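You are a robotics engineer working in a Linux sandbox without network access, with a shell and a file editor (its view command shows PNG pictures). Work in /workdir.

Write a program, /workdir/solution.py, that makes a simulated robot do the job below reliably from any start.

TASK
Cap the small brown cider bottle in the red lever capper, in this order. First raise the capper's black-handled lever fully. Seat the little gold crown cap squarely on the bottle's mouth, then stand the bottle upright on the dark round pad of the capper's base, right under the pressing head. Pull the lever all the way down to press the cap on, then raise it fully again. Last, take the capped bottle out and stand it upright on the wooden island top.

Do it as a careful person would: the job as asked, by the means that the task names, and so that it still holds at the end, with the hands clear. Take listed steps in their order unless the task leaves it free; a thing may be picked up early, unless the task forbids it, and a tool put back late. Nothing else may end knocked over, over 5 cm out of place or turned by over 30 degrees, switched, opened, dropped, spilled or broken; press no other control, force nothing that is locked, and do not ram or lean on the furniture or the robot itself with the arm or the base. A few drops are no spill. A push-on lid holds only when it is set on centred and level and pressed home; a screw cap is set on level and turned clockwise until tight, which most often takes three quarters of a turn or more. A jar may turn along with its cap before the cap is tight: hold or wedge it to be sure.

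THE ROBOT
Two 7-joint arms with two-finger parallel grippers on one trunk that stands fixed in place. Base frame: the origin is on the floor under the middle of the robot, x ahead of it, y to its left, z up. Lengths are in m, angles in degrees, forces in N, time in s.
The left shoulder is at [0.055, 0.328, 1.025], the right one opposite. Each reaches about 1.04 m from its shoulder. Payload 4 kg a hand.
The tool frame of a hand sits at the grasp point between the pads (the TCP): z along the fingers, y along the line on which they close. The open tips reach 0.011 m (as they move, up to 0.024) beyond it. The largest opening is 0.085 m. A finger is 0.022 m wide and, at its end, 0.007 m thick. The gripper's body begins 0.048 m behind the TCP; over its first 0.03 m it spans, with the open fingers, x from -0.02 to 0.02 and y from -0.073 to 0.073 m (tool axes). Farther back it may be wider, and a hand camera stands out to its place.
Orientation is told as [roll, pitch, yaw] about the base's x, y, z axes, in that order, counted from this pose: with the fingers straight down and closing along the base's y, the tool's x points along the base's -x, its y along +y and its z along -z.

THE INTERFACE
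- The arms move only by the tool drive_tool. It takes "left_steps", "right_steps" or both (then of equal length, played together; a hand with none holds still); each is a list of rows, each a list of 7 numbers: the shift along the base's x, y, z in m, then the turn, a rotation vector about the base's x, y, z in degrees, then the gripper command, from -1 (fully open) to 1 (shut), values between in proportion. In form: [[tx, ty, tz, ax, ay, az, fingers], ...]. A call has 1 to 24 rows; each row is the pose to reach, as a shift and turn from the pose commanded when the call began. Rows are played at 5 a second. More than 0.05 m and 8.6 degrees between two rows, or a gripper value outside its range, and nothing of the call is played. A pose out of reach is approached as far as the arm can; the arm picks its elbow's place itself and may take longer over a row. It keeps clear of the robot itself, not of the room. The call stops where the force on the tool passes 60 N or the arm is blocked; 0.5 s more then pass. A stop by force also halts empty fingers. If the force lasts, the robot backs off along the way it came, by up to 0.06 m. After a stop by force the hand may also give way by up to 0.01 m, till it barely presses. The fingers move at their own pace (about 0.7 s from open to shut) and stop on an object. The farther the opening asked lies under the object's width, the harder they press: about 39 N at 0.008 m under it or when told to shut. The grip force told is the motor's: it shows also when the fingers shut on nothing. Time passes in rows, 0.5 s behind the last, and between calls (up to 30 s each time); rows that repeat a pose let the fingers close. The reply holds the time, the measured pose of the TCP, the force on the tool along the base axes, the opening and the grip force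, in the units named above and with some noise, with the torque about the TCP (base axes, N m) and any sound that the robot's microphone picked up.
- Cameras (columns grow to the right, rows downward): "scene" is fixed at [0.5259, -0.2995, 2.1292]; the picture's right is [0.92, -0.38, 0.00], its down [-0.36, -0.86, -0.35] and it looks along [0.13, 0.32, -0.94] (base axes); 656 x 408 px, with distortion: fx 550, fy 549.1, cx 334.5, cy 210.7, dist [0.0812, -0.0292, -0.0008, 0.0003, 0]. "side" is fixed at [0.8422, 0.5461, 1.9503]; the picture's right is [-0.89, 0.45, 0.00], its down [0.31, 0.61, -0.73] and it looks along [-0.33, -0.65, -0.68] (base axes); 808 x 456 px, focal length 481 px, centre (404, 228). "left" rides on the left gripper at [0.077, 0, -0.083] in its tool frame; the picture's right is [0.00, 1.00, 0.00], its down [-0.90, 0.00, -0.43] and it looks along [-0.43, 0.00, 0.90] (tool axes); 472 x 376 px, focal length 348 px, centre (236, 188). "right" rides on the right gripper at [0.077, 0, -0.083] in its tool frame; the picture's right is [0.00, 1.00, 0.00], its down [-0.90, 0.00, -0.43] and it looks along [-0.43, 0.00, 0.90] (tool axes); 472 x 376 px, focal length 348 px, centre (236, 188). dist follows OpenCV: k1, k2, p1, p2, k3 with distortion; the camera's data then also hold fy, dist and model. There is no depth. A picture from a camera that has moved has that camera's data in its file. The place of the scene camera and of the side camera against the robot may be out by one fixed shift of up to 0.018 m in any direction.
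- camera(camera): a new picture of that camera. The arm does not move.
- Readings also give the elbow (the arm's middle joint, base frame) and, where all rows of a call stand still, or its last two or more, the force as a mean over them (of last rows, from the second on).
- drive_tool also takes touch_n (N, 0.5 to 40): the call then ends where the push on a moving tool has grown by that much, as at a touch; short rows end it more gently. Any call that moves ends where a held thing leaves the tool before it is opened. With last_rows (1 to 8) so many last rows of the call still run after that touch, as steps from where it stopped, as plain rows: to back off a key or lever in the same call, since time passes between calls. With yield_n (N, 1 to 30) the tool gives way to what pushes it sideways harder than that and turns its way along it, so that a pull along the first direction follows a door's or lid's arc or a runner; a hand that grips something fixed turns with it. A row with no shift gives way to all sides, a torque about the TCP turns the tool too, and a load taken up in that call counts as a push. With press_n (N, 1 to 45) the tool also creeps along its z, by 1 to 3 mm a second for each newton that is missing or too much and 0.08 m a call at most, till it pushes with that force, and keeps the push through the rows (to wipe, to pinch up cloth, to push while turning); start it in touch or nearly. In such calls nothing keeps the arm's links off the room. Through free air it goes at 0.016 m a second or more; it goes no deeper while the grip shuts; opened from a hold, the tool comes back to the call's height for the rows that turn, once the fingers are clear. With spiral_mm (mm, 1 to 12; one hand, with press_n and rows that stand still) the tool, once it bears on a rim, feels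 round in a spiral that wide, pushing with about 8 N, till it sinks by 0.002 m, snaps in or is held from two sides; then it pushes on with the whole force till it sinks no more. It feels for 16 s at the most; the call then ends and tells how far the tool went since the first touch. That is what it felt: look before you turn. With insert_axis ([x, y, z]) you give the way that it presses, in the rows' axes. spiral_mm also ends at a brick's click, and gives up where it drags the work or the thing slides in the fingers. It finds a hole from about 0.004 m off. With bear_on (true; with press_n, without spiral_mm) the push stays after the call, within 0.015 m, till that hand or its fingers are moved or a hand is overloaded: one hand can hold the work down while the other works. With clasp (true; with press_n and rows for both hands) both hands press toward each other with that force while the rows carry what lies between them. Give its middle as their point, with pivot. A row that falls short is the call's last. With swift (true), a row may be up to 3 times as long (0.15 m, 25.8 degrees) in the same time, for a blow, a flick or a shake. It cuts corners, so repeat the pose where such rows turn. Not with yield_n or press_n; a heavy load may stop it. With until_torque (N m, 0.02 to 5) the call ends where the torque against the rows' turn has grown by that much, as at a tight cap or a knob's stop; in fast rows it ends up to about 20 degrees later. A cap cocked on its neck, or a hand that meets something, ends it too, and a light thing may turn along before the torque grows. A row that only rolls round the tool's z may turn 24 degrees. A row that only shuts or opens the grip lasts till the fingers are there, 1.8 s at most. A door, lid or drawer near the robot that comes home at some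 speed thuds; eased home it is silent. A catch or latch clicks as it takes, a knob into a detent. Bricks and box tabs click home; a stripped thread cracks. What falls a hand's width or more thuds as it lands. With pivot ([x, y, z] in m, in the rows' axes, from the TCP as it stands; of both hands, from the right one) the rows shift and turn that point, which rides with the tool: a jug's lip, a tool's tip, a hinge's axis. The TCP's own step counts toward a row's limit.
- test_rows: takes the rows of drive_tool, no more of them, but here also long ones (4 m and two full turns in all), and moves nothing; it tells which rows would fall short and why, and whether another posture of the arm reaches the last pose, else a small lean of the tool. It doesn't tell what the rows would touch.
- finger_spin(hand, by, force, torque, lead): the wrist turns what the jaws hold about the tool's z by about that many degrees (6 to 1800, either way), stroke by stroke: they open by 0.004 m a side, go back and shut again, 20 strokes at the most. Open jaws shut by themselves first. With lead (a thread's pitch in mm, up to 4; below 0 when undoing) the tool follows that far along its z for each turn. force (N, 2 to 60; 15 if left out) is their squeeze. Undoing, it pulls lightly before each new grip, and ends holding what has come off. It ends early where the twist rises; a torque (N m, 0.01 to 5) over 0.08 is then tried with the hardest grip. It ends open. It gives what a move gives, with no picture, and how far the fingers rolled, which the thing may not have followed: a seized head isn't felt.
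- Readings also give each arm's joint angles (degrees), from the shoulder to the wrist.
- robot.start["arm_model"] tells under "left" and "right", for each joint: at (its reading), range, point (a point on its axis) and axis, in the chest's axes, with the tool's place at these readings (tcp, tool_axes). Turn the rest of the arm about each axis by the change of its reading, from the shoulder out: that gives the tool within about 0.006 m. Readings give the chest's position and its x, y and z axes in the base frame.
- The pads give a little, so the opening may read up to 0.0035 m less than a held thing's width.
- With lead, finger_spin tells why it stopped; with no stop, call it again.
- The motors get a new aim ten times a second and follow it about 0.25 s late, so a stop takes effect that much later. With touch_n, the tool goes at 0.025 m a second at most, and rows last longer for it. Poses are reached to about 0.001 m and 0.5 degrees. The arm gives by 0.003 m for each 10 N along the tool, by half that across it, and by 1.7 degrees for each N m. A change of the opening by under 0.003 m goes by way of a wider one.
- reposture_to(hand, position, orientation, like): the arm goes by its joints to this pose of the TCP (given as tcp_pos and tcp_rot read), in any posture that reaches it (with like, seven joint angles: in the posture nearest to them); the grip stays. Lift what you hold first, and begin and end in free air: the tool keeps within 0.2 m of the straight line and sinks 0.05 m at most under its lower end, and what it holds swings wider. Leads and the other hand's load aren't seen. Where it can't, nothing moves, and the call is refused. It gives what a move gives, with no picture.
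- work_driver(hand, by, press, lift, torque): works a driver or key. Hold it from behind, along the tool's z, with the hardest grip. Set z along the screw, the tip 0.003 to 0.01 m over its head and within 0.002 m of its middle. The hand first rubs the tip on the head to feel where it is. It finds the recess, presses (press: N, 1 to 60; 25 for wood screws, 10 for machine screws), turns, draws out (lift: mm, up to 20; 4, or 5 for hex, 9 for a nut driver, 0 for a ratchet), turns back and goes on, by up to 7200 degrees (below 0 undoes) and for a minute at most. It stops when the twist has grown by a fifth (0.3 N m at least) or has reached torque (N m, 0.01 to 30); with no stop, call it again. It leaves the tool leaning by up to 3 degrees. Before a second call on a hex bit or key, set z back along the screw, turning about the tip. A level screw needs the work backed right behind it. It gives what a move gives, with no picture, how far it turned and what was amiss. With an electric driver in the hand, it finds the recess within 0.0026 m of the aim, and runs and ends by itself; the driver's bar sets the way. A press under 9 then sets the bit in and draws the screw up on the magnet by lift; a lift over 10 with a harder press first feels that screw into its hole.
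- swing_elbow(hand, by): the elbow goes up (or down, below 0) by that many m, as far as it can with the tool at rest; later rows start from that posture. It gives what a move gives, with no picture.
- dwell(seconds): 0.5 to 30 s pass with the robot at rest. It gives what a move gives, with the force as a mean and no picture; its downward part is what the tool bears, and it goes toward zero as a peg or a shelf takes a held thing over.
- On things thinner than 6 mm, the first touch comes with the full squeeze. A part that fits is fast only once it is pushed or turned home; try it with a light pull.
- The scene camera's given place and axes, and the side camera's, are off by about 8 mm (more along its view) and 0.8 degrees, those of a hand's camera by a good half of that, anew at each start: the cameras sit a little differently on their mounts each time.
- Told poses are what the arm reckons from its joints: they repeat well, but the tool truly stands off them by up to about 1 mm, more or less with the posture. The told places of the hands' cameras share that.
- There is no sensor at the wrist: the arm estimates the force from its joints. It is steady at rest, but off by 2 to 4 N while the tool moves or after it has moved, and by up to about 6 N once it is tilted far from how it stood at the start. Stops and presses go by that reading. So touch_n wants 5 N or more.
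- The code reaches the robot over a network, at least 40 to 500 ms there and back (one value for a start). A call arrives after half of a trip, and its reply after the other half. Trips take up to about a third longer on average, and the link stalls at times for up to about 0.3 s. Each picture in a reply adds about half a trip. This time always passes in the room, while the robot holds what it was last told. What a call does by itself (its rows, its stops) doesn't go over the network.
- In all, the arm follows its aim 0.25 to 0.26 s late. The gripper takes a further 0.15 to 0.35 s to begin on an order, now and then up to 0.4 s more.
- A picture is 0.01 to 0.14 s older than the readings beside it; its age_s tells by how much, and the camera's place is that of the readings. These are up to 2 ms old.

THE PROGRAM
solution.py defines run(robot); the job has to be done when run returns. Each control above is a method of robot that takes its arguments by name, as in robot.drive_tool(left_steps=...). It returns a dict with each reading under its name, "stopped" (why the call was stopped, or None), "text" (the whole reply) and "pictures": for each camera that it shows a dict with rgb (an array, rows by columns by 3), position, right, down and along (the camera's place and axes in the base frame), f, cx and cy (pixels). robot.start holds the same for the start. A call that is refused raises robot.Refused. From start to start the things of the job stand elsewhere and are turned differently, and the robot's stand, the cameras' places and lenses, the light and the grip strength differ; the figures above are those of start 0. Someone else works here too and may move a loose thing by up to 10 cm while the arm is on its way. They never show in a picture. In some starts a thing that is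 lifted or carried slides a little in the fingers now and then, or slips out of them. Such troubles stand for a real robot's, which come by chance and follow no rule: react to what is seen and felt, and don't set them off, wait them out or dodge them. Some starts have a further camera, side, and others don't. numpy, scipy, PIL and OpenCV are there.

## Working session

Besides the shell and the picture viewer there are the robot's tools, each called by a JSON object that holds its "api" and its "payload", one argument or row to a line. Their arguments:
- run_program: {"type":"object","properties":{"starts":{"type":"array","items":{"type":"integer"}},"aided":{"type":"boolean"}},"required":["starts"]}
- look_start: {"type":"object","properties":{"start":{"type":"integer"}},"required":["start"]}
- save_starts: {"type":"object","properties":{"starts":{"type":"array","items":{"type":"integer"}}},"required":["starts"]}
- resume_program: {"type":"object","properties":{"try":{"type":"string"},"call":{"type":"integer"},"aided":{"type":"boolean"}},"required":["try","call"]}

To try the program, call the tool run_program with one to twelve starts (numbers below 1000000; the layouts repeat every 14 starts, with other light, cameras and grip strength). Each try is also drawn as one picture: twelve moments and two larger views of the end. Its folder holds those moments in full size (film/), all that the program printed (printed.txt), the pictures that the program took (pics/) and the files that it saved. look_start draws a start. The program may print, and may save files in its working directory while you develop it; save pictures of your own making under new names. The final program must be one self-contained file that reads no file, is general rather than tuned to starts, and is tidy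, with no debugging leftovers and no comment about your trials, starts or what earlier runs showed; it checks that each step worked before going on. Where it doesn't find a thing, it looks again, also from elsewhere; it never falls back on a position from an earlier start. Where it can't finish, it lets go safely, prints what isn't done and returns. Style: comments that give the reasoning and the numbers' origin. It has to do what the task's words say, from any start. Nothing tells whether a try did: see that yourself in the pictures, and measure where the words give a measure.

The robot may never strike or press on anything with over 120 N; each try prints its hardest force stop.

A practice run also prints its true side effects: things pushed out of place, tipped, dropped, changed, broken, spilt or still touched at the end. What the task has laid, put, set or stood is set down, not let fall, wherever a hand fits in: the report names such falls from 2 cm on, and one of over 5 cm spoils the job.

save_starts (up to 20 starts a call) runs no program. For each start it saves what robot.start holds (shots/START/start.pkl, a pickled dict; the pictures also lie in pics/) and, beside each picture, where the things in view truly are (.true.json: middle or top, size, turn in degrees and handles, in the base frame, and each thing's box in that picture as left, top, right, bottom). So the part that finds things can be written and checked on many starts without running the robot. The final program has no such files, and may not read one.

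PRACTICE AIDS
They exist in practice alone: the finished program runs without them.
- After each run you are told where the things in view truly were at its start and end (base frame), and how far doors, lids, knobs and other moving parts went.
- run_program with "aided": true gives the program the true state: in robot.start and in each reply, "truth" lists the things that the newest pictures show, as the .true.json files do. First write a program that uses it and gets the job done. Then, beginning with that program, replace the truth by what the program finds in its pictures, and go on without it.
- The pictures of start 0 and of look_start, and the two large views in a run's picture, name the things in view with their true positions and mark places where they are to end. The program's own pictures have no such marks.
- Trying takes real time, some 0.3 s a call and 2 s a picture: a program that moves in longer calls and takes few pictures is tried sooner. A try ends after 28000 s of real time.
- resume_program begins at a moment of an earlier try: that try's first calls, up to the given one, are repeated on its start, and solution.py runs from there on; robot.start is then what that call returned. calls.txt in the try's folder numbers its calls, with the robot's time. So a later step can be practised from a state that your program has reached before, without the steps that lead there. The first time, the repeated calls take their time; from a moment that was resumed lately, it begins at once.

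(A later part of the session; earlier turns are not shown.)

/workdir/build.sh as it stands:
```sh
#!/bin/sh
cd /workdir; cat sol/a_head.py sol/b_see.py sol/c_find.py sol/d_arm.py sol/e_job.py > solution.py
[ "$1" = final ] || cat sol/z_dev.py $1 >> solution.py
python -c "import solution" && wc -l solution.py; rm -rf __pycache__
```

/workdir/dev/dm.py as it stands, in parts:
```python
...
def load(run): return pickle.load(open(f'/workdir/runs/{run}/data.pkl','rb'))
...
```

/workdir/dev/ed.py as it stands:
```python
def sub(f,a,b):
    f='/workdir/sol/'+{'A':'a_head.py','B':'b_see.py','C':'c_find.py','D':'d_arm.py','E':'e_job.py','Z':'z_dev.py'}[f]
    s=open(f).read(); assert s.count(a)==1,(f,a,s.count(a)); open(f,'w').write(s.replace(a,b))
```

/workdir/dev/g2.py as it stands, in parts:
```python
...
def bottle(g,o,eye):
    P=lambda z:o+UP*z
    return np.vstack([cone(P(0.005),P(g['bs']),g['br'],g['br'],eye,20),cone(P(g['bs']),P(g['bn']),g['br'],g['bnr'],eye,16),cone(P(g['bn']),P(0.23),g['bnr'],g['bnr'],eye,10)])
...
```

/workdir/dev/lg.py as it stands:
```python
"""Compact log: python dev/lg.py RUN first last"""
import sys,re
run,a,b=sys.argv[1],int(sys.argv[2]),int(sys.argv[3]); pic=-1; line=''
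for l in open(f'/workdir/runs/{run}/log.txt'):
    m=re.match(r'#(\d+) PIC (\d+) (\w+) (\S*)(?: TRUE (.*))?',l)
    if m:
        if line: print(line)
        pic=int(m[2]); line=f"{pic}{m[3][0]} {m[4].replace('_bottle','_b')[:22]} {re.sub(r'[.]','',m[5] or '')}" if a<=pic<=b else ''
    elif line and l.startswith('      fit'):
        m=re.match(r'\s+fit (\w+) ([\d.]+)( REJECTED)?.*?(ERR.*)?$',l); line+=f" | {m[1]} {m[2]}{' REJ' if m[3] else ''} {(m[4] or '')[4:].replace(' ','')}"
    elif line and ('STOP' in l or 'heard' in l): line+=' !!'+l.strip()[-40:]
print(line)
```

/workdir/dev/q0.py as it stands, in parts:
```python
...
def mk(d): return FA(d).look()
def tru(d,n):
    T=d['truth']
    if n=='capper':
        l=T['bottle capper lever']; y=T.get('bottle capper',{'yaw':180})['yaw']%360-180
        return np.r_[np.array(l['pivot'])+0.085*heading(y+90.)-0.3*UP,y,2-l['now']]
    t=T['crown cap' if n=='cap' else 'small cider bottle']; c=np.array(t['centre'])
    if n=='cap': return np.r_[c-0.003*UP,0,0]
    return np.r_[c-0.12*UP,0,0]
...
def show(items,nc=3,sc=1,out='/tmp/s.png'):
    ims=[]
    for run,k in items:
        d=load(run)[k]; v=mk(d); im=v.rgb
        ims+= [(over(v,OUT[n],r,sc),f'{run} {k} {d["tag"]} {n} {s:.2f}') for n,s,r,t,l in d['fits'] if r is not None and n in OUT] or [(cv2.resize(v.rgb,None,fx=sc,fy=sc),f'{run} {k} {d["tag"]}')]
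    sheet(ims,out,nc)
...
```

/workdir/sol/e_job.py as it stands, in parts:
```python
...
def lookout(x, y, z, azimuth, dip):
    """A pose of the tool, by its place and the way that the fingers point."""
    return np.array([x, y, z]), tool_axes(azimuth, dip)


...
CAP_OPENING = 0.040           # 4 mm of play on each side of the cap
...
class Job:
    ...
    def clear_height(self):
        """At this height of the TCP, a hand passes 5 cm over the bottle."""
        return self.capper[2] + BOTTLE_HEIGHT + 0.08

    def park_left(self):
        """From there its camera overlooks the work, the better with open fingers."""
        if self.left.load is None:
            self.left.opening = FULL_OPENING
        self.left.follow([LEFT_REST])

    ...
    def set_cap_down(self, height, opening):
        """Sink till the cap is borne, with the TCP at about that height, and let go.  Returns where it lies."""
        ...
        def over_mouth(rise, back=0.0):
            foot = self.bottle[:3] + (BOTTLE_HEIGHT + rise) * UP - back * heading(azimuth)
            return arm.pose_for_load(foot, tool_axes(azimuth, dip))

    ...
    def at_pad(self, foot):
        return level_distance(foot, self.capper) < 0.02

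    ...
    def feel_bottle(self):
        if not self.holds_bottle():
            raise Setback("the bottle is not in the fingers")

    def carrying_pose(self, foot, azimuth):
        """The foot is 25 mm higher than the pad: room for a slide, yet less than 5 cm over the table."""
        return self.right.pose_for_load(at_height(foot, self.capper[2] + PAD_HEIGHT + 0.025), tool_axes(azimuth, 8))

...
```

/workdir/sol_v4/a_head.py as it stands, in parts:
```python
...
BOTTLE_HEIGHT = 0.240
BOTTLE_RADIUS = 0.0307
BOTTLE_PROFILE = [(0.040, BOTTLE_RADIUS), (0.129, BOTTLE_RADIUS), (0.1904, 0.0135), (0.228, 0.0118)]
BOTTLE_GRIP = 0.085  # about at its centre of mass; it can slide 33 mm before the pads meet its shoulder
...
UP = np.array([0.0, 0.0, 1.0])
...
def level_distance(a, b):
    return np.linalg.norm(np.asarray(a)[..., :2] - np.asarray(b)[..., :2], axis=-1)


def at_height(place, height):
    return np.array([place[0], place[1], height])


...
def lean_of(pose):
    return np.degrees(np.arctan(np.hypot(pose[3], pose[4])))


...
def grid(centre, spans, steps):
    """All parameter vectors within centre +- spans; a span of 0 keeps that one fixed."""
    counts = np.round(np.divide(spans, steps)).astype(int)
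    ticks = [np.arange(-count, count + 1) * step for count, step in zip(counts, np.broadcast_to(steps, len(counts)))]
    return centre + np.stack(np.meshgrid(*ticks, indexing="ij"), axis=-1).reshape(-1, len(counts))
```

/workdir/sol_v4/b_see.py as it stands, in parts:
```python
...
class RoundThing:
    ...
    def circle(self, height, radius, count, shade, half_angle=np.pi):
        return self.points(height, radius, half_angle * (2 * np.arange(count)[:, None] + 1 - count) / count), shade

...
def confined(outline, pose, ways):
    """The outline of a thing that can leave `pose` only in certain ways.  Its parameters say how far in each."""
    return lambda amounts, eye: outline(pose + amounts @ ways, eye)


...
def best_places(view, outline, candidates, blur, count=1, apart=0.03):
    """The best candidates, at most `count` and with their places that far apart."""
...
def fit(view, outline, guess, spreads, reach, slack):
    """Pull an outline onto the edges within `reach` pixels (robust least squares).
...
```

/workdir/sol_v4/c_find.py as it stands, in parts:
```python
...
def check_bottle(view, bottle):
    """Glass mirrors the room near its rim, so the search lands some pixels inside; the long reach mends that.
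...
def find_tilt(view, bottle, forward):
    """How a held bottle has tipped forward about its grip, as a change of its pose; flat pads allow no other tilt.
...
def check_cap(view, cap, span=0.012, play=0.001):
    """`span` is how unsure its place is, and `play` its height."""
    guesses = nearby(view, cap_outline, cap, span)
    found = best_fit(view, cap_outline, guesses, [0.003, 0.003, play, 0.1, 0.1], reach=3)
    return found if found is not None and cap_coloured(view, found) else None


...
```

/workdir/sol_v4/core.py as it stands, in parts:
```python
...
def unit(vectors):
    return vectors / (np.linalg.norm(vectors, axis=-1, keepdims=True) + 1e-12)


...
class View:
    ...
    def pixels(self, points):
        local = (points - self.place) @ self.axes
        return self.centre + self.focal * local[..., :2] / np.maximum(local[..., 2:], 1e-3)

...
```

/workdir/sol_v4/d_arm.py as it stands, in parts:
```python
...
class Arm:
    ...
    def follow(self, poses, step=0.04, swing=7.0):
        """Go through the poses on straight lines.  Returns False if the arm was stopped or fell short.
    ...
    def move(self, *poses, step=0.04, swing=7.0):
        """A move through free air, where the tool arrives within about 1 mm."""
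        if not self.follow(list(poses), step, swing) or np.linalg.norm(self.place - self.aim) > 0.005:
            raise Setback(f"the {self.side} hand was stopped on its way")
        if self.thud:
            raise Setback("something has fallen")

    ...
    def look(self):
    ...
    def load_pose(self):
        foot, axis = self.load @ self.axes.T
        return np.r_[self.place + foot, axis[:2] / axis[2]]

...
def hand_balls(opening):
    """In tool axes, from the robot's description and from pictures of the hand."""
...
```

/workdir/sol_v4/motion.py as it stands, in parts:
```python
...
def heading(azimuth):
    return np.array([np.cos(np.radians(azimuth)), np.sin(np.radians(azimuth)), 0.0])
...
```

View /tmp/s.png

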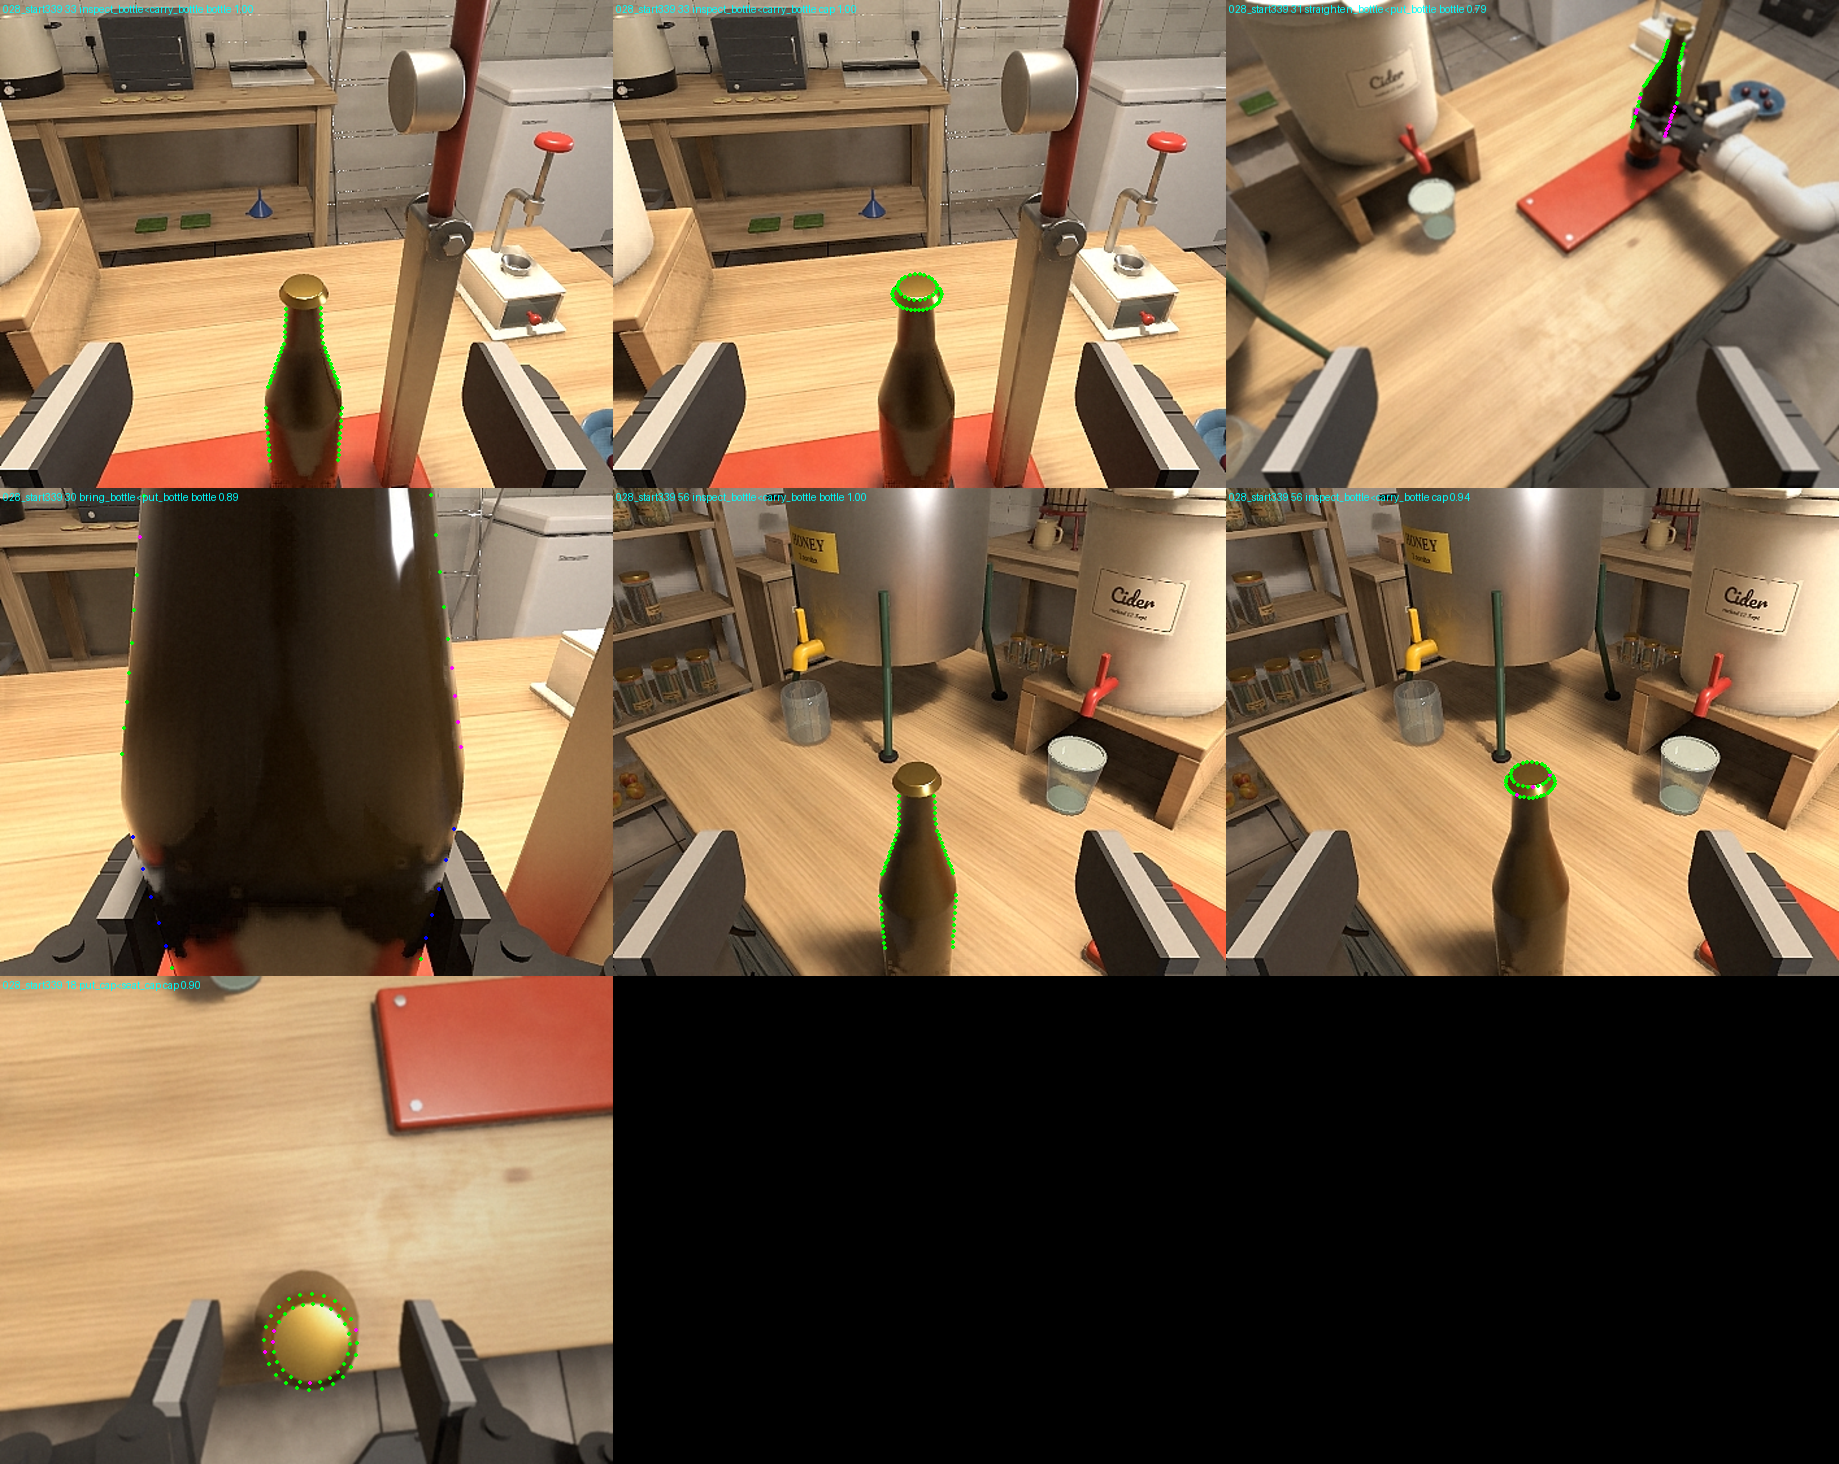

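```bash
cd /workdir/dev && cat > q22.py <<'E'
"""cap offset from single views vs truth"""
from q0 import *
def off(d):
    T=d['truth']; return (np.array(T['crown cap']['centre'])-T['small cider bottle mouth']['top'])[:2]*1e3
E=[];P=[]
for run in sorted(os.path.basename(p) for a in sys.argv[1:] for p in glob.glob(f'/workdir/runs/{a}*')):
    D=load(run); mouth=None
    for k,d in enumerate(D):
        F={n:r for n,s,r,t,l in d['fits'] if s>=l}
        if 'mouth' in F: mouth=F['mouth']
        if d['tag'].startswith('inspect') and len(F)==2: b,L=F['bottle'],E
        elif d['tag'].startswith('put_cap') and 'cap' in F: b,L=mouth,P
        else: continue
        eye=d['place']+d['axes']@d['eye']; m=F['cap'][:3]-b[:3]-BOTTLE_HEIGHT*UP; s=unit(F['cap'][:3]-eye)
        x=(m-s*m[2]/s[2])[:2]*1e3; a=unit(s[:2]); e=x-off(d)
        L.append((e@a,e@[-a[1],a[0]],level_distance(b,tru(d,'capper'))<.02,run[9:],k))
for n,L in (('inspect pad',[e for e in E if e[2]]),('inspect table',[e for e in E if not e[2]]),('put',P)):
    z=np.array([e[:2] for e in L]); print(n,len(z),'along/across mean',z.mean(0).round(2),'sd',z.std(0).round(2),'min',z.min(0).round(1),'max',z.max(0).round(1))
    print('  worst',[(e[3],e[4],round(e[0],1)) for e in sorted(L,key=lambda e:-abs(e[0]-z[:,0].mean()))[:8]])
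E
python q22.py 017 018 021 023 024 028; python - <<'E'
import json,glob
seen={}
for s in range(14):
    T={}
    for f in glob.glob(f'/workdir/shots/{s}/pics/*.true.json'):
        j=json.load(open(f))
        for t in j['things']: T[t['name']]=t
    print(s,[(n[-12:],T[n].get('centre',T[n].get('top')),T[n].get('size')) for n in T if n in('honey extractor','cider vat','bottle capper bottle stand') or (s==0 and 'mouth' in n)])
E
```

```text
inspect pad 134 along/across mean [ 0.82 -0.14] sd [0.72 0.42] min [-0.8 -1.3] max [2.7 0.9]
  worst [('243', 39, np.float64(2.7)), ('229', 40, np.float64(-0.8)), ('330', 33, np.float64(2.4)), ('205', 33, np.float64(-0.6)), ('227', 39, np.float64(2.2)), ('205', 39, np.float64(-0.5)), ('217', 56, np.float64(-0.5)), ('225', 40, np.float64(-0.5))]
inspect table 118 along/across mean [ 0.64 -0.22] sd [0.71 0.36] min [-1.4 -1.1] max [2.4 0.7]
  worst [('331', 70, np.float64(-1.4)), ('205', 52, np.float64(-1.2)), ('238', 50, np.float64(2.4)), ('330', 51, np.float64(2.2)), ('220', 19, np.float64(2.2)), ('322', 26, np.float64(2.0)), ('246', 63, np.float64(2.0)), ('330', 19, np.float64(1.9))]
put 58 along/across mean [-0.28  0.18] sd [0.37 0.38] min [-0.9 -0.6] max [0.9 0.9]
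  worst [('302', 18, np.float64(0.9)), ('304', 18, np.float64(0.6)), ('247', 18, np.float64(0.5)), ('306', 23, np.float64(-0.9)), ('303', 18, np.float64(0.4)), ('331', 24, np.float64(-0.9)), ('239', 18, np.float64(-0.9)), ('339', 18, np.float64(0.3))]
0 [('bottle mouth', [0.606, 0.166, 1.1], [0.036, 0.036]), ('bottle stand', [0.77, -0.11, 0.88], [0.07, 0.07])]
1 [('bottle stand', [0.765, -0.11, 0.88], [0.07, 0.07])]
2 [('bottle stand', [0.73, -0.144, 0.88], [0.07, 0.07])]
3 [('bottle stand', [0.802, -0.11, 0.88], [0.07, 0.07])]
4 [('bottle stand', [0.73, -0.162, 0.88], [0.07, 0.07])]
5 [('bottle stand', [0.818, -0.16, 0.88], [0.07, 0.07])]
6 [('bottle stand', [0.73, -0.101, 0.88], [0.07, 0.07])]
7 [('bottle stand', [0.862, -0.06, 0.88], [0.07, 0.07])]
8 [('bottle stand', [0.767, -0.11, 0.88], [0.07, 0.07])]
9 [('bottle stand', [0.678, -0.11, 0.88], [0.07, 0.07])]
10 [('bottle stand', [0.73, -0.222, 0.88], [0.07, 0.07])]
11 [('bottle stand', [0.697, -0.11, 0.88], [0.07, 0.07])]
12 [('bottle stand', [0.794, -0.06, 0.88], [0.07, 0.07])]
13 [('bottle stand', [0.73, -0.212, 0.88], [0.07, 0.07])]
```

```bash
cd /workdir/dev && cat > q23.py <<'E'
"""collect tilt pictures with the right arm's pose"""
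from q0 import *
import re
S=[]
for run in sorted(os.path.basename(p) for a in sys.argv[1:] for p in glob.glob(f'/workdir/runs/{a}*')):
    D=load(run); grip=None
    for k,d in enumerate(D):
        if d['tag'].startswith('take_bottle'): grip=d
        if d['tag'].startswith('straighten') and D[k-1]['cam']=='right':
            rp=D[k-1]; T=d['truth']; c=np.array(T['small cider bottle']['centre'])
            ax=(np.array(T['small cider bottle mouth']['top'])-c)/0.12; fw=unit(rp['axes'][:,2]*[1,1,0])
            f=rp['fits'][-1]
            if f[0]!='bottle' or f[2] is None: continue
            S.append(dict(run=run[9:],k=k,d={x:d[x] for x in('pic','place','axes','eye','eye_axes','width')},rplace=rp['place'],raxes=rp['axes'],fw=fw,guess=f[2],true=np.degrees(ax@fw),ti=T['small cider bottle']['tilt'],pad=level_distance(c,tru(d,'capper'))<.03,c=c))
pickle.dump(S,open('/tmp/tilt.pkl','wb')); print(len(S))
E
python q23.py 017 018 021 023 024 028
cat > q24.py <<'E'
from q0 import *
S=pickle.load(open(sys.argv[1] if sys.argv[1:] else '/tmp/tilt.pkl','rb'))
def hide_hand(v,s,grow=0.004):
    for b in hand_balls(0.0616):
        p=s['rplace']+s['raxes']@b[:3]
        if (p-s['c'])@unit((v.place-s['c'])*[1,1,0])<-0.01: continue
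        cv2.circle(v.free,tuple(v.pixels(p).astype(int).tolist()),int((b[3]+grow)*v.focal/np.linalg.norm(p-v.place)),0,-1)
def tilt(v,s,spreads=(0.1,0.004,0.004,0.004),outl=bottle_outline):
    fw=s['fw']; ways=np.vstack([np.r_[-BOTTLE_GRIP*fw,fw[:2]],np.eye(5)[:3]]); g=s['guess'].copy()
    g[:3]+=BOTTLE_GRIP*np.r_[g[3:],0]; g[3:]=0
    o=confined(outl,g,ways); cand=grid(np.zeros(4),[0.1,0.009,0.009,0.012],[0.025,0.003,0.003,0.004])
    r,sup=max((fit(v,o,x,spreads,4,0) for x in [np.zeros(4)]+best_places(v,o,cand,1.5)),key=lambda p:p[1])
    return np.degrees(r[0]),sup,r[1:]
if __name__=='__main__':
  for name,hide,sp in (('plain',0,(0.1,0.004,0.004,0.004)),('hide',1,(0.1,0.004,0.004,0.004)),('hide tight',1,(0.1,0.002,0.002,0.002))):
    R=[]
    for s in S:
        v=mk(s['d'])
        if hide: hide_hand(v,s)
        t,sup,sh=tilt(v,s,sp); R.append((s['pad'],t-(s['true'] if s['ti'] else 0),sup,np.linalg.norm(v.place-s['c'])))
    R=np.array(R)
    for pad in (1,0):
        z=R[R[:,0]==pad]; print(name,'pad' if pad else 'tab',len(z),'err mean %.2f sd %.2f min %.1f max %.1f; sup min %.2f med %.2f; dist %.2f..%.2f'%(z[:,1].mean(),z[:,1].std(),z[:,1].min(),z[:,1].max(),z[:,2].min(),np.median(z[:,2]),z[:,3].min(),z[:,3].max()))
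E
time python q24.py
```

```text
250
plain pad 122 err mean -0.58 sd 0.65 min -2.1 max 1.0; sup min 0.75 med 0.85; dist 0.77..0.89
plain tab 128 err mean -0.17 sd 0.25 min -0.9 max 0.8; sup min 0.70 med 0.96; dist 0.51..0.85
hide pad 122 err mean -0.35 sd 0.39 min -1.5 max 0.5; sup min 0.80 med 0.94; dist 0.77..0.89
hide tab 128 err mean -0.16 sd 0.26 min -1.1 max 0.7; sup min 0.73 med 0.96; dist 0.51..0.85
hide tight pad 122 err mean -0.29 sd 0.45 min -2.0 max 0.7; sup min 0.79 med 0.93; dist 0.77..0.89
hide tight tab 128 err mean -0.16 sd 0.28 min -1.0 max 0.9; sup min 0.71 med 0.96; dist 0.51..0.85
real	1m3.328s
user	0m56.685s
sys	0m6.808s
```

```bash
cd /workdir/dev && cat > q25.py <<'E'
"""bias of the bottle's height against the cap's"""
import q0
from q0 import *
def off(d):
    T=d['truth']; return (np.array(T['crown cap']['centre'])-T['small cider bottle mouth']['top'])[:2]*1e3
S=[]
for run in sorted(os.path.basename(p) for a in sys.argv[1:] for p in glob.glob(f'/workdir/runs/{a}*')):
    D=load(run)
    for d in D:
        F={n:r for n,s,r,t,l in d['fits'] if s>=l}
        if d['tag'].startswith('inspect') and len(F)==2: S.append((mk(d),F['bottle'],F['cap'],off(d),tru(d,'bottle')))
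print(len(S),'bottle err',np.mean([(b-t)[:3] for v,b,c,o,t in S],0)*1e3,'cap z err',np.mean([c[2]-t[2]-.24 for v,b,c,o,t in S])*1e3)
P0=list(BOTTLE_PROFILE)
for dz in (0,-0.0005,-0.001):
    q0.BOTTLE_PROFILE[:]=[(h+dz,r) for h,r in P0]; E=[]
    for v,b,c,o,t in S:
        b=check_bottle(v,t); c=check_cap(v,b+np.r_[BOTTLE_HEIGHT*UP,0,0])
        m=c[:3]-b[:3]-BOTTLE_HEIGHT*UP; s=unit(c[:3]-v.place); e=(m-s*m[2]/s[2])[:2]*1e3-o; a=unit(s[:2]); E.append((e@a,e@[-a[1],a[0]]))
    E=np.array(E); print(dz,E.mean(0).round(2),E.std(0).round(2),E.min(0).round(1),E.max(0).round(1))
E
time python q25.py 023 028; grep -n "BOTTLE_PROFILE" ../sol/*.py
```

```text
96 bottle err [ 1.7616077   1.0238066  -2.67112057] cap z err -1.9230298239507129
0 [ 0.74 -0.17] [0.66 0.38] [-1.4 -0.9] [2.4 0.9]
-0.0005 [ 0.12 -0.18] [0.66 0.38] [-2.  -0.9] [1.7 0.9]
-0.001 [-0.5  -0.18] [0.66 0.38] [-2.7 -0.9] [1.1 0.9]
../sol/a_head.py:19:BOTTLE_PROFILE = [(0.040, BOTTLE_RADIUS), (0.129, BOTTLE_RADIUS), (0.1904, 0.0135), (0.228, 0.0118)]
../sol/b_see.py:122:    sections = zip(BOTTLE_PROFILE, BOTTLE_PROFILE[1:], (10, 12, 6))
../sol/b_see.py:189:        self.hide_round(pose, [(0, BOTTLE_RADIUS), BOTTLE_PROFILE[1], (BOTTLE_HEIGHT + CAP_TOP[0], CAP_RIM[1])])
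real	0m12.965s
user	0m12.625s
sys	0m0.460s
```

```bash
cd /workdir/dev && python - <<'E'
from ed import sub
sub('A','(0.129, BOTTLE_RADIUS), (0.1904, 0.0135), (0.228, 0.0118)]','(0.1285, BOTTLE_RADIUS), (0.190, 0.0135), (0.2275, 0.0118)]')
sub('B','''    def colours(self, points):''','''    def hide_balls(self, middles, radii):
        sizes = self.focal * radii / np.linalg.norm(middles - self.place, axis=-1)
        for pixel, size in zip(self.pixels(middles).astype(int), sizes.astype(int)):
            cv2.circle(self.free, pixel.tolist(), int(size), 0, -1)

    def colours(self, points):''')
sub('D','''    def hold(self, pose):''','''    def hide_in(self, view):
        """Leave this hand out of the other hand's view, with a margin of 4 mm."""
        balls = hand_balls(self.width)
        view.hide_balls(self.place + balls[:, :3] @ self.axes.T, balls[:, 3] + 0.004)

    def hold(self, pose):''')
sub('E','''        """A bottle let go 6 degrees aslant rocks its cap off.  The left camera sees a tilt to 2 degrees or better."""
        arm = self.right
        for _ in range(3):
            self.feel_bottle()
            tilt = find_tilt(self.left.look(), arm.load_pose(), heading(azimuth))
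            if tilt is None or lean_of(tilt) < 2.5:
                return
            arm.hold(arm.load_pose() + tilt)
            arm.move(self.carrying_pose(foot, azimuth), step=0.005, swing=1.5)
''','''        """A bottle let go 2 degrees aslant rocks its cap 5 mm aside, while at 1.2 degrees the cap hardly stirs.

        The left camera sees a tilt to under a degree, though not from as far
        as the pad is.  So there it comes near for the look, from the side.
        """
        arm, aside = self.right, self.capper[3] - 60
        if self.at_pad(foot):
            self.left.follow([lookout(*at_height(foot - 0.27 * heading(aside), self.clear_height()), aside, 5)])
        try:
            for _ in range(3):
                self.feel_bottle()
                view = self.left.look()
                arm.hide_in(view)
                tilt = find_tilt(view, arm.load_pose(), heading(azimuth))
                if tilt is None or lean_of(tilt) < 1.2:
                    return
                arm.hold(arm.load_pose() + tilt)
                arm.move(self.carrying_pose(foot, azimuth), step=0.005, swing=1.5)
        finally:
            self.park_left()
''')
sub('E','''        Its lean is seen to 4 degrees, and its place to 1.5 mm, but only across the line of sight.
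        """
        mouth = bottle[:3] + BOTTLE_HEIGHT * UP
        self.capped = (cap is not None and lean_of(cap) < 7
                       and np.linalg.norm(np.cross(cap[:3] - mouth, unit(mouth - view.place))) < 0.004)
        self.cap = None if self.capped else cap
''','''        Its lean is seen to 4 degrees.  Its place is seen to 2 mm, if taken where the line of
        sight meets the mouth's level.  It may be 3.5 mm off, and 1 mm more after each new seating.
        """
        self.capped = False
        if cap is not None and lean_of(cap) < 7:
            sight = cap[:3] - view.place
            seat = view.place + sight * (bottle[2] + BOTTLE_HEIGHT - view.place[2]) / sight[2]
            self.capped = level_distance(seat, bottle) < 0.0025 + 0.001 * self.seatings
        self.cap = None if self.capped else cap
''')
sub('E','''            cap = self.set_cap_down(over_mouth(0)[0][2], CAP_OPENING + 0.01)
''','''            cap = self.set_cap_down(over_mouth(0)[0][2], CAP_OPENING + 0.01)
            self.seatings += 1
''')
sub('E','self.setbacks = self.pad_tries = 0','self.setbacks = self.seatings = self.pad_tries = 0')
E
cd .. && ./build.sh && awk 'length>120' sol/[a-e]_*.py
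```

```text
1522 solution.py
```

{"api": "run_program", "payload": {
  "starts": [331,339,218,343],
  "aided": true
}}

```text
start 331: the program ran to its end; ended at 208 s after 170 calls; force stops 0; side effects: none; picture: runs/029_start331/film.png
truly, at the start (base frame, m): bottle capper lever middle [0.678, -0.033, 1.13], turned to 10.0 degrees (shut -88.0, open 10.0); crown cap middle [0.552, -0.003, 0.863], turned -67.0 degrees; small cider bottle mouth top [0.595, 0.257, 1.1], turned 102.0 degrees; small cider bottle middle [0.595, 0.257, 0.98], turned 102.0 degrees; bottle capper bottle stand top [0.678, -0.11, 0.88], turned -180.0 degrees; bottling island top [0.6, 0.0, 0.86], turned 90.0 degrees; cider vat tap middle [0.812, 0.28, 1.055], turned to 0.0 degrees (shut 0.0, open 60.0)
truly, at the end (base frame, m): bottle capper lever middle [0.678, -0.188, 1.325], turned to -88.0 degrees (shut -88.0, open 10.0); crown cap middle [0.605, 0.262, 1.103], turned -50.0 degrees; small cider bottle mouth top [0.605, 0.262, 1.1], turned 99.0 degrees; small cider bottle middle [0.605, 0.262, 0.98], turned 99.0 degrees; bottle capper bottle stand top [0.678, -0.11, 0.88], turned 180.0 degrees; bottling island top [0.6, 0.0, 0.86], turned 90.0 degrees
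truly, parts that move: bottle capper lever turns from -88 (shut) to 10 (open) degrees: 10 at the start, -88 to 10 on the way, -88 at the end; cider vat tap turns from 0 (shut) to 60 (open) degrees: 0 at the start, 0 to 0 on the way, 0 at the end; bottling island middle top drawer slides from 0 (shut) to 190 (open) mm: 0 at the start, 0 to 0 on the way, 0 at the end; cider vat lid turns from 0 (shut) to 100 (open) degrees: -0 at the start, -0 to -0 on the way, -0 at the end; bottling island left top drawer slides from 0 (shut) to 190 (open) mm: 0 at the start, 0 to 0 on the way, 0 at the end; bottling island right top drawer slides from 0 (shut) to 190 (open) mm: -0 at the start, -0 to -0 on the way, -0 at the end; honey extractor honey gate turns from 0 (shut) to 70 (open) degrees: 0 at the start, 0 to 0 on the way, 0 at the end

start 339: the program ran to its end; ended at 142 s after 80 calls; force stops 0; side effects: crown cap on the floor; crown cap was dropped, not set down; picture: runs/029_start339/film.png
truly, at the start (base frame, m): bottle capper lever middle [0.802, -0.033, 1.13], turned to 10.0 degrees (shut -88.0, open 10.0); crown cap middle [0.619, 0.015, 0.863], turned -151.0 degrees; small cider bottle mouth top [0.578, 0.247, 1.1], turned -179.0 degrees; small cider bottle middle [0.578, 0.247, 0.98], turned -179.0 degrees; bottle capper bottle stand top [0.802, -0.11, 0.88], turned -180.0 degrees; bottling island top [0.6, 0.0, 0.86], turned 90.0 degrees
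truly, at the end (base frame, m): bottle capper lever middle [0.802, -0.188, 1.325], turned to -88.0 degrees (shut -88.0, open 10.0); crown cap middle [0.11, 1.308, 0.003], turned -66.0 degrees; small cider bottle mouth top [0.578, 0.247, 1.1], turned -179.0 degrees; small cider bottle middle [0.578, 0.247, 0.98], turned -179.0 degrees; bottle capper bottle stand top [0.802, -0.11, 0.88], turned -180.0 degrees; bottling island top [0.6, 0.0, 0.86], turned 90.0 degrees
truly, parts that move: bottle capper lever turns from -88 (shut) to 10 (open) degrees: 10 at the start, -88 to 10 on the way, -88 at the end; cider vat tap turns from 0 (shut) to 60 (open) degrees: 0 at the start, 0 to 0 on the way, 0 at the end; bottling island middle top drawer slides from 0 (shut) to 190 (open) mm: 0 at the start, 0 to 0 on the way, 0 at the end; cider vat lid turns from 0 (shut) to 100 (open) degrees: -0 at the start, -0 to -0 on the way, -0 at the end
Looking again: the cap is not in the fingers.
Stopped: the cap can't be found.  Not done: seating the cap, pressing the cap on, standing the capped bottle on the island.

start 218: the program ran to its end; ended at 293 s after 192 calls; force stops 0; side effects: none; picture: runs/029_start218/film.png
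truly, at the start (base frame, m): bottle capper lever middle [0.767, -0.033, 1.13], turned to 10.0 degrees (shut -88.0, open 10.0); crown cap middle [0.564, -0.035, 0.863], turned -65.0 degrees; small cider bottle mouth top [0.596, 0.182, 1.1], turned -47.0 degrees; small cider bottle middle [0.596, 0.182, 0.98], turned -47.0 degrees; bottle capper bottle stand top [0.767, -0.11, 0.88], turned -180.0 degrees; bottling island top [0.6, 0.0, 0.86], turned 90.0 degrees
truly, at the end (base frame, m): bottle capper lever middle [0.767, -0.188, 1.325], turned to -88.0 degrees (shut -88.0, open 10.0); crown cap middle [0.607, 0.18, 1.103], turned -53.0 degrees; small cider bottle mouth top [0.607, 0.181, 1.1], turned -47.0 degrees; small cider bottle middle [0.607, 0.181, 0.98], turned -47.0 degrees; bottle capper bottle stand top [0.767, -0.11, 0.88], turned -180.0 degrees; bottling island top [0.6, 0.0, 0.86], turned 90.0 degrees
truly, parts that move: bottle capper lever turns from -88 (shut) to 10 (open) degrees: 10 at the start, -88 to 10 on the way, -88 at the end; cider vat tap turns from 0 (shut) to 60 (open) degrees: 0 at the start, 0 to 0 on the way, 0 at the end; bottling island middle top drawer slides from 0 (shut) to 190 (open) mm: 0 at the start, 0 to 0 on the way, 0 at the end; cider vat lid turns from 0 (shut) to 100 (open) degrees: -0 at the start, -0 to -0 on the way, -0 at the end; bottling island right top drawer slides from 0 (shut) to 190 (open) mm: -0 at the start, -0 to -0 on the way, -0 at the end; bottling island middle middle drawer slides from 0 (shut) to 190 (open) mm: 0 at the start, 0 to 0 on the way, 0 at the end
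Looking again: the cap is not between the fingers.

start 343: the program ran to its end; ended at 213 s after 169 calls; force stops 0; side effects: none; picture: runs/029_start343/film.png
truly, at the start (base frame, m): bottle capper lever middle [0.862, 0.017, 1.13], turned to 10.0 degrees (shut -88.0, open 10.0); crown cap middle [0.644, 0.012, 0.863], turned 21.0 degrees; small cider bottle mouth top [0.645, 0.265, 1.1], turned -114.0 degrees; small cider bottle middle [0.645, 0.265, 0.98], turned -114.0 degrees; bottle capper bottle stand top [0.862, -0.06, 0.88], turned -180.0 degrees; bottling island top [0.65, 0.05, 0.86], turned 90.0 degrees
truly, at the end (base frame, m): bottle capper lever middle [0.862, -0.138, 1.325], turned to -88.0 degrees (shut -88.0, open 10.0); crown cap middle [0.658, 0.267, 1.103], turned 32.0 degrees; small cider bottle mouth top [0.659, 0.266, 1.1], turned -117.0 degrees; small cider bottle middle [0.659, 0.266, 0.98], turned -117.0 degrees; bottle capper bottle stand top [0.862, -0.06, 0.88], turned -180.0 degrees; bottling island top [0.65, 0.05, 0.86], turned 90.0 degrees
truly, parts that move: bottle capper lever turns from -88 (shut) to 10 (open) degrees: 10 at the start, -88 to 10 on the way, -88 at the end; cider vat tap turns from 0 (shut) to 60 (open) degrees: 0 at the start, 0 to 0 on the way, 0 at the end; bottling island middle top drawer slides from 0 (shut) to 190 (open) mm: 0 at the start, 0 to 0 on the way, 0 at the end; cider vat lid turns from 0 (shut) to 100 (open) degrees: -0 at the start, -0 to -0 on the way, -0 at the end; bottling island right top drawer slides from 0 (shut) to 190 (open) mm: -0 at the start, -0 to -0 on the way, -0 at the end; bottling island middle middle drawer slides from 0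 (shut) to 190 (open) mm: 0 at the start, 0 to 0 on the way, 0 at the end; cherry stoner stone drawer slides from 0 (shut) to 75 (open) mm: 0 at the start, 0 to 0 on the way, 0 at the end
```

```bash
cd /workdir && grep -n "" runs/029_start339/log.txt | sed -n 38,85p | cut -c1-190; echo; python dev/lg.py 028_start339 10 18
```

```text
38:#28 t59 r seat_cap                         [ 0.5195 -0.42    1.3598] F [-1.2, 2.0, -1.5] w 0.0851 J [44, -23, 39, 134, -17, -47, 30]
39:#29 t63 l seek_cap<take_cap                [0.5001 0.0207 1.2108] F [0.7, -0.1, -0.1] w 0.0851 J [44, 8, 2, 78, 14, 62, -25]
40:#30 PIC 10 left finder<seek_cap TRUE b[578. 247. 860.] 0 c[619.  15. 860.] 0
41:      fit cap 1.00 [619.3, 15.5, 860.4] [0.0, 0.0] ERR [0.3, 0.5, 0.4]
42:#31 t66 l take_cap<seat_cap                [0.5317 0.0475 1.1801] F [-0.3, 0.9, 0.9] w 0.0403 J [39, 8, 4, 83, 10, 55, -18]
43:#32 t68 l take_cap<seat_cap                [0.6145 0.0176 1.0344] F [-0.2, 0.1, 0.3] w 0.0403 J [38, 24, 7, 89, 7, 33, -16]
44:#33 PIC 11 left take_cap<seat_cap TRUE b[578. 247. 860.] 0 c[619.  15. 860.] 0
45:      fit cap 1.00 [619.7, 15.1, 859.7] [2.7, -0.5] ERR [0.7, 0.1, -0.3]
46:#34 t70 l take_cap<seat_cap                [0.6146 0.017  0.9332] F [1.0, 0.4, 2.5] w 0.0403 J [39, 31, 9, 98, 8, 17, -19]
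47:#35 PIC 12 left take_cap<seat_cap TRUE b[578. 247. 860.] 0 c[619.  15. 860.] 0
48:      fit cap 1.00 [619.8, 15.1, 859.2] [3.1, -0.7] ERR [0.8, 0.1, -0.8]
49:#36 t71 l take_cap<seat_cap                [0.6145 0.0163 0.8929] F [0.0, 1.5, 1.0] w 0.0403 J [40, 35, 10, 100, 8, 11, -20]
50:#37 t73 l take_cap<seat_cap                [0.6145 0.0167 0.8871] F [-0.1, 0.5, 1.9] w 0.0403 J [40, 36, 10, 101, 8, 10, -20]
51:#38 t74 l take_cap<seat_cap                [0.6146 0.0167 0.8846] F [1.2, 0.3, 0.7] w 0.0403 J [40, 36, 10, 101, 8, 10, -20]
52:#39 t74 l take_cap<seat_cap                [0.6147 0.0166 0.8844] F [-0.7, 1.4, 5.3] w 0.0403 J [40, 36, 10, 101, 8, 9, -20]
53:#40 t76 l take_cap<seat_cap                [0.6148 0.0166 0.8845] F [1.1, 0.5, 3.3] w 0.0403 J [40, 36, 10, 101, 8, 9, -20]
54:#41 t76 l take_cap<seat_cap                [0.6147 0.0166 0.8845] F [1.7, 0.7, 1.2] w 0.0403 J [40, 36, 10, 101, 8, 10, -20]
55:#42 PIC 13 left take_cap<seat_cap TRUE b[578. 247. 860.] 0 c[619.  15. 860.] 0
56:      fit cap 0.79 [619.2, 15.0, 858.8] [6.5, -1.5] ERR [0.2, 0.0, -1.2]
57:#43 t79 l take_cap<seat_cap                [0.6149 0.0165 0.8856] F [0.5, 2.1, 1.4] w 0.0307 J [40, 36, 10, 101, 8, 10, -20]
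58:#44 t80 l take_cap<seat_cap                [0.6147 0.017  0.9054] F [0.3, 1.6, 0.8] w 0.0307 J [39, 34, 10, 100, 8, 12, -20]
59:#45 PIC 14 left watch_cap<take_cap TRUE b[578. 247. 860.] 0 c[619.  15. 880.] 0
60:      fit cap 0.95 [619.1, 15.4, 877.9] [2.5, -2.1] ERR [0.1, 0.4, -2.1]
61:#46 t84 l take_cap<seat_cap                [0.5315 0.0475 1.1803] F [0.1, 0.3, 1.0] w 0.0304 J [41, 8, 6, 83, 9, 55, -18]
62:#47 t86 l put_cap<seat_cap                 [0.5388 0.2538 1.1828] F [-0.3, 2.0, 0.5] w 0.0304 J [27, -1, 16, 93, 4, 54, -6]
63:#48 PIC 15 left watch_cap<put_cap TRUE b[578. 247. 860.] 0 c[ 544.  253. 1156.] 12
64:      fit cap 0.95 [544.0, 252.7, 1156.4] [-0.6, 10.2] ERR [0.0, -0.3, 0.4]
65:      fit mouth 1.00 [577.9, 247.6, 859.4] [0.0, 0.0] ERR [-0.1, 0.6, -0.6]
66:#49 t88 l put_cap<seat_cap                 [0.5385 0.2474 1.1403] F [1.1, 0.5, 1.7] w 0.0192 J [30, 2, 11, 98, 19, 51, -18]
67:#50 t89 l forget_lost_cap<watch_cap        [0.5385 0.2473 1.141 ] F [1.6, -0.8, 2.0] w 0.0397 J [30, 2, 11, 98, 19, 51, -18] heard=thud, thud, thud
68:#51 t90 l put_cap<seat_cap                 [0.5381 0.2475 1.1797] F [-0.2, 1.4, -0.1] w 0.0397 J [30, 1, 11, 91, 18, 58, -15]
69:#52 t91 r rest                             [ 0.5196 -0.4199  1.3599] F [-1.6, 1.2, -1.4] w 0.0851 J [44, -23, 39, 134, -17, -47, 30]
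70:#53 t94 l park_left<rest                   [0.4697 0.4495 1.38  ] F [0.6, 1.1, 0.5] w 0.0848 J [74, -36, 69, 68, -7, 78, 46]
71:#54 t96 l                                  [0.4194 0.1695 1.2991] F [0.8, 1.3, 1.1] w 0.0848 J [23, -19, -5, 93, 7, 58, -12]
72:#55 t98 r                                  [ 0.4604 -0.2702  1.3094] F [-1.7, 0.4, -2.0] w 0.0851 J [2, -25, 6, 109, -30, 38, 37]
73:#56 t100 r survey                           [ 0.4599 -0.2697  1.3097] F [-2.7, 1.8, -2.3] w 0.0851 J [20, -27, 14, 109, -12, 34, 20]
74:#57 t102 l survey                           [0.4202 0.1699 1.2999] F [0.7, 1.5, 2.5] w 0.0848 J [18, -19, -8, 93, 4, 58, -8]
75:#58 PIC 16 right locate_capper<survey TRUE b[578. 247. 860.] 0 c[ 110. 1308.    0.] 0
76:      fit plate 0.97 [803.0, -109.1, 860.4] [-0.3, 89.9] ERR [1.0, 0.9, 0.4]
77:#59 t105 l survey                           [0.4698 0.4506 1.3804] F [-0.5, 2.4, 1.2] w 0.0848 J [69, -30, 78, 68, -19, 80, 54]
78:#60 PIC 17 left <lambda><survey TRUE b[578. 247. 860.] 0 c[ 110. 1308.    0.] 0
79:      fit bottle 0.96 [578.3, 249.4, 860.4] [0.0, 0.0] ERR [0.3, 2.4, 0.4]
80:#61 t106 l park_left<survey                 [0.4698 0.4496 1.3803] F [-0.3, 1.9, -0.1] w 0.0848 J [69, -30, 78, 68, -19, 80, 54]
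81:#62 t108 r seat_cap                         [ 0.5203 -0.4198  1.3602] F [-2.8, 2.1, -1.8] w 0.0851 J [19, -17, 24, 134, -6, -45, 13]
82:#63 t112 l seek_cap<take_cap                [0.4998 0.0193 1.2095] F [-0.4, 2.2, 0.7] w 0.0848 J [44, 8, 2, 78, 14, 62, -25]
83:#64 PIC 18 left finder<seek_cap TRUE b[578. 247. 860.] 0 c[ 110. 1308.    0.] 0
84:      fit cap 0.42 REJECTED [712.3, -162.4, 860.4] [0.0, 0.0] ERR [602.3, -1470.4, 860.4]
85:#65 t115 l seek_cap<take_cap                [0.5001 0.3006 1.2101] F [0.5, -1.0, 1.2] w 0.0848 J [32, -8, 21, 93, 10, 60, -12]

10l finder<seek_cap b[578 247 860] 0 c[619  15 860] 0 | cap 1.00 [0.6,0.7,0.9]
11l take_cap<seat_cap b[578 247 860] 0 c[619  15 860] 0 | cap 1.00 [0.9,0.0,-0.4]
12l take_cap<seat_cap b[578 247 860] 0 c[619  15 860] 0 | cap 1.00 [0.4,-0.1,-0.8]
13l take_cap<seat_cap b[578 247 860] 0 c[619  15 860] 0 | cap 0.77 [-0.1,0.0,-1.2]
14l watch_cap<take_cap b[578 247 860] 0 c[619  15 880] 0 | cap 0.95 [0.1,-0.3,-2.1]
15l watch_cap<put_cap b[578 247 860] 0 c[ 542  252 1157] 2 | cap 0.93 [-0.6,0.8,-1.0] | mouth 1.00 [0.0,0.6,-1.3]
16l watch_cap<put_cap b[578 247 860] 0 c[ 543  251 1114] 2 | cap 0.93 [0.1,0.4,-0.9] | mouth 1.00 [0.0,0.3,-0.2]
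17l watch_cap<put_cap b[578 247 860] 0 c[ 578  248 1109] 2 | cap 0.93 [0.1,-0.1,0.9]
18l put_cap<seat_cap b[578 247 860] 0 c[ 578  247 1100] 0 | cap 0.90 [-0.1,-0.3,0.5]
```

```bash
cd /workdir/dev && python - <<'E'
from q0 import *
D=load('029_start339')
for k,d in enumerate(D[10:20],10): print(k,d['tag'],d['width'],d['truth']['crown cap'])
show([('029_start339',k) for k in (13,14,15,16)],nc=2,sc=1.6)
E
```

```text
10 finder<seek_cap 0.0851 {'name': 'crown cap', 'centre': [0.619, 0.015, 0.863], 'size': [0.031, 0.029, 0.006], 'yaw': -151.0, 'tilt': 0, 'foot_top_z': [0.86, 0.866]}
11 take_cap<seat_cap 0.0403 {'name': 'crown cap', 'centre': [0.619, 0.015, 0.863], 'size': [0.031, 0.029, 0.006], 'yaw': -151.0, 'tilt': 0, 'foot_top_z': [0.86, 0.866]}
12 take_cap<seat_cap 0.0403 {'name': 'crown cap', 'centre': [0.619, 0.015, 0.863], 'size': [0.031, 0.029, 0.006], 'yaw': -151.0, 'tilt': 0, 'foot_top_z': [0.86, 0.866]}
13 take_cap<seat_cap 0.0403 {'name': 'crown cap', 'centre': [0.619, 0.015, 0.863], 'size': [0.031, 0.029, 0.006], 'yaw': -151.0, 'tilt': 0, 'foot_top_z': [0.86, 0.866]}
14 watch_cap<take_cap 0.0307 {'name': 'crown cap', 'centre': [0.619, 0.015, 0.883], 'size': [0.031, 0.029, 0.006], 'yaw': -151.0, 'tilt': 0, 'foot_top_z': [0.88, 0.886]}
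15 watch_cap<put_cap 0.0304 {'name': 'crown cap', 'centre': [0.544, 0.253, 1.159], 'size': [0.031, 0.029, 0.006], 'yaw': -158.0, 'tilt': 12, 'foot_top_z': [1.153, 1.166]}
16 locate_capper<survey 0.0851 {'name': 'crown cap', 'centre': [0.11, 1.308, 0.003], 'size': [0.031, 0.029, 0.006], 'yaw': -66.0, 'tilt': 0, 'foot_top_z': [0.0, 0.006]}
17 <lambda><survey 0.0848 {'name': 'crown cap', 'centre': [0.11, 1.308, 0.003], 'size': [0.031, 0.029, 0.006], 'yaw': -66.0, 'tilt': 0, 'foot_top_z': [0.0, 0.006]}
18 finder<seek_cap 0.0848 {'name': 'crown cap', 'centre': [0.11, 1.308, 0.003], 'size': [0.031, 0.029, 0.006], 'yaw': -66.0, 'tilt': 0, 'foot_top_z': [0.0, 0.006]}
19 finder<seek_cap 0.0848 {'name': 'crown cap', 'centre': [0.11, 1.308, 0.003], 'size': [0.031, 0.029, 0.006], 'yaw': -66.0, 'tilt': 0, 'foot_top_z': [0.0, 0.006]}
```

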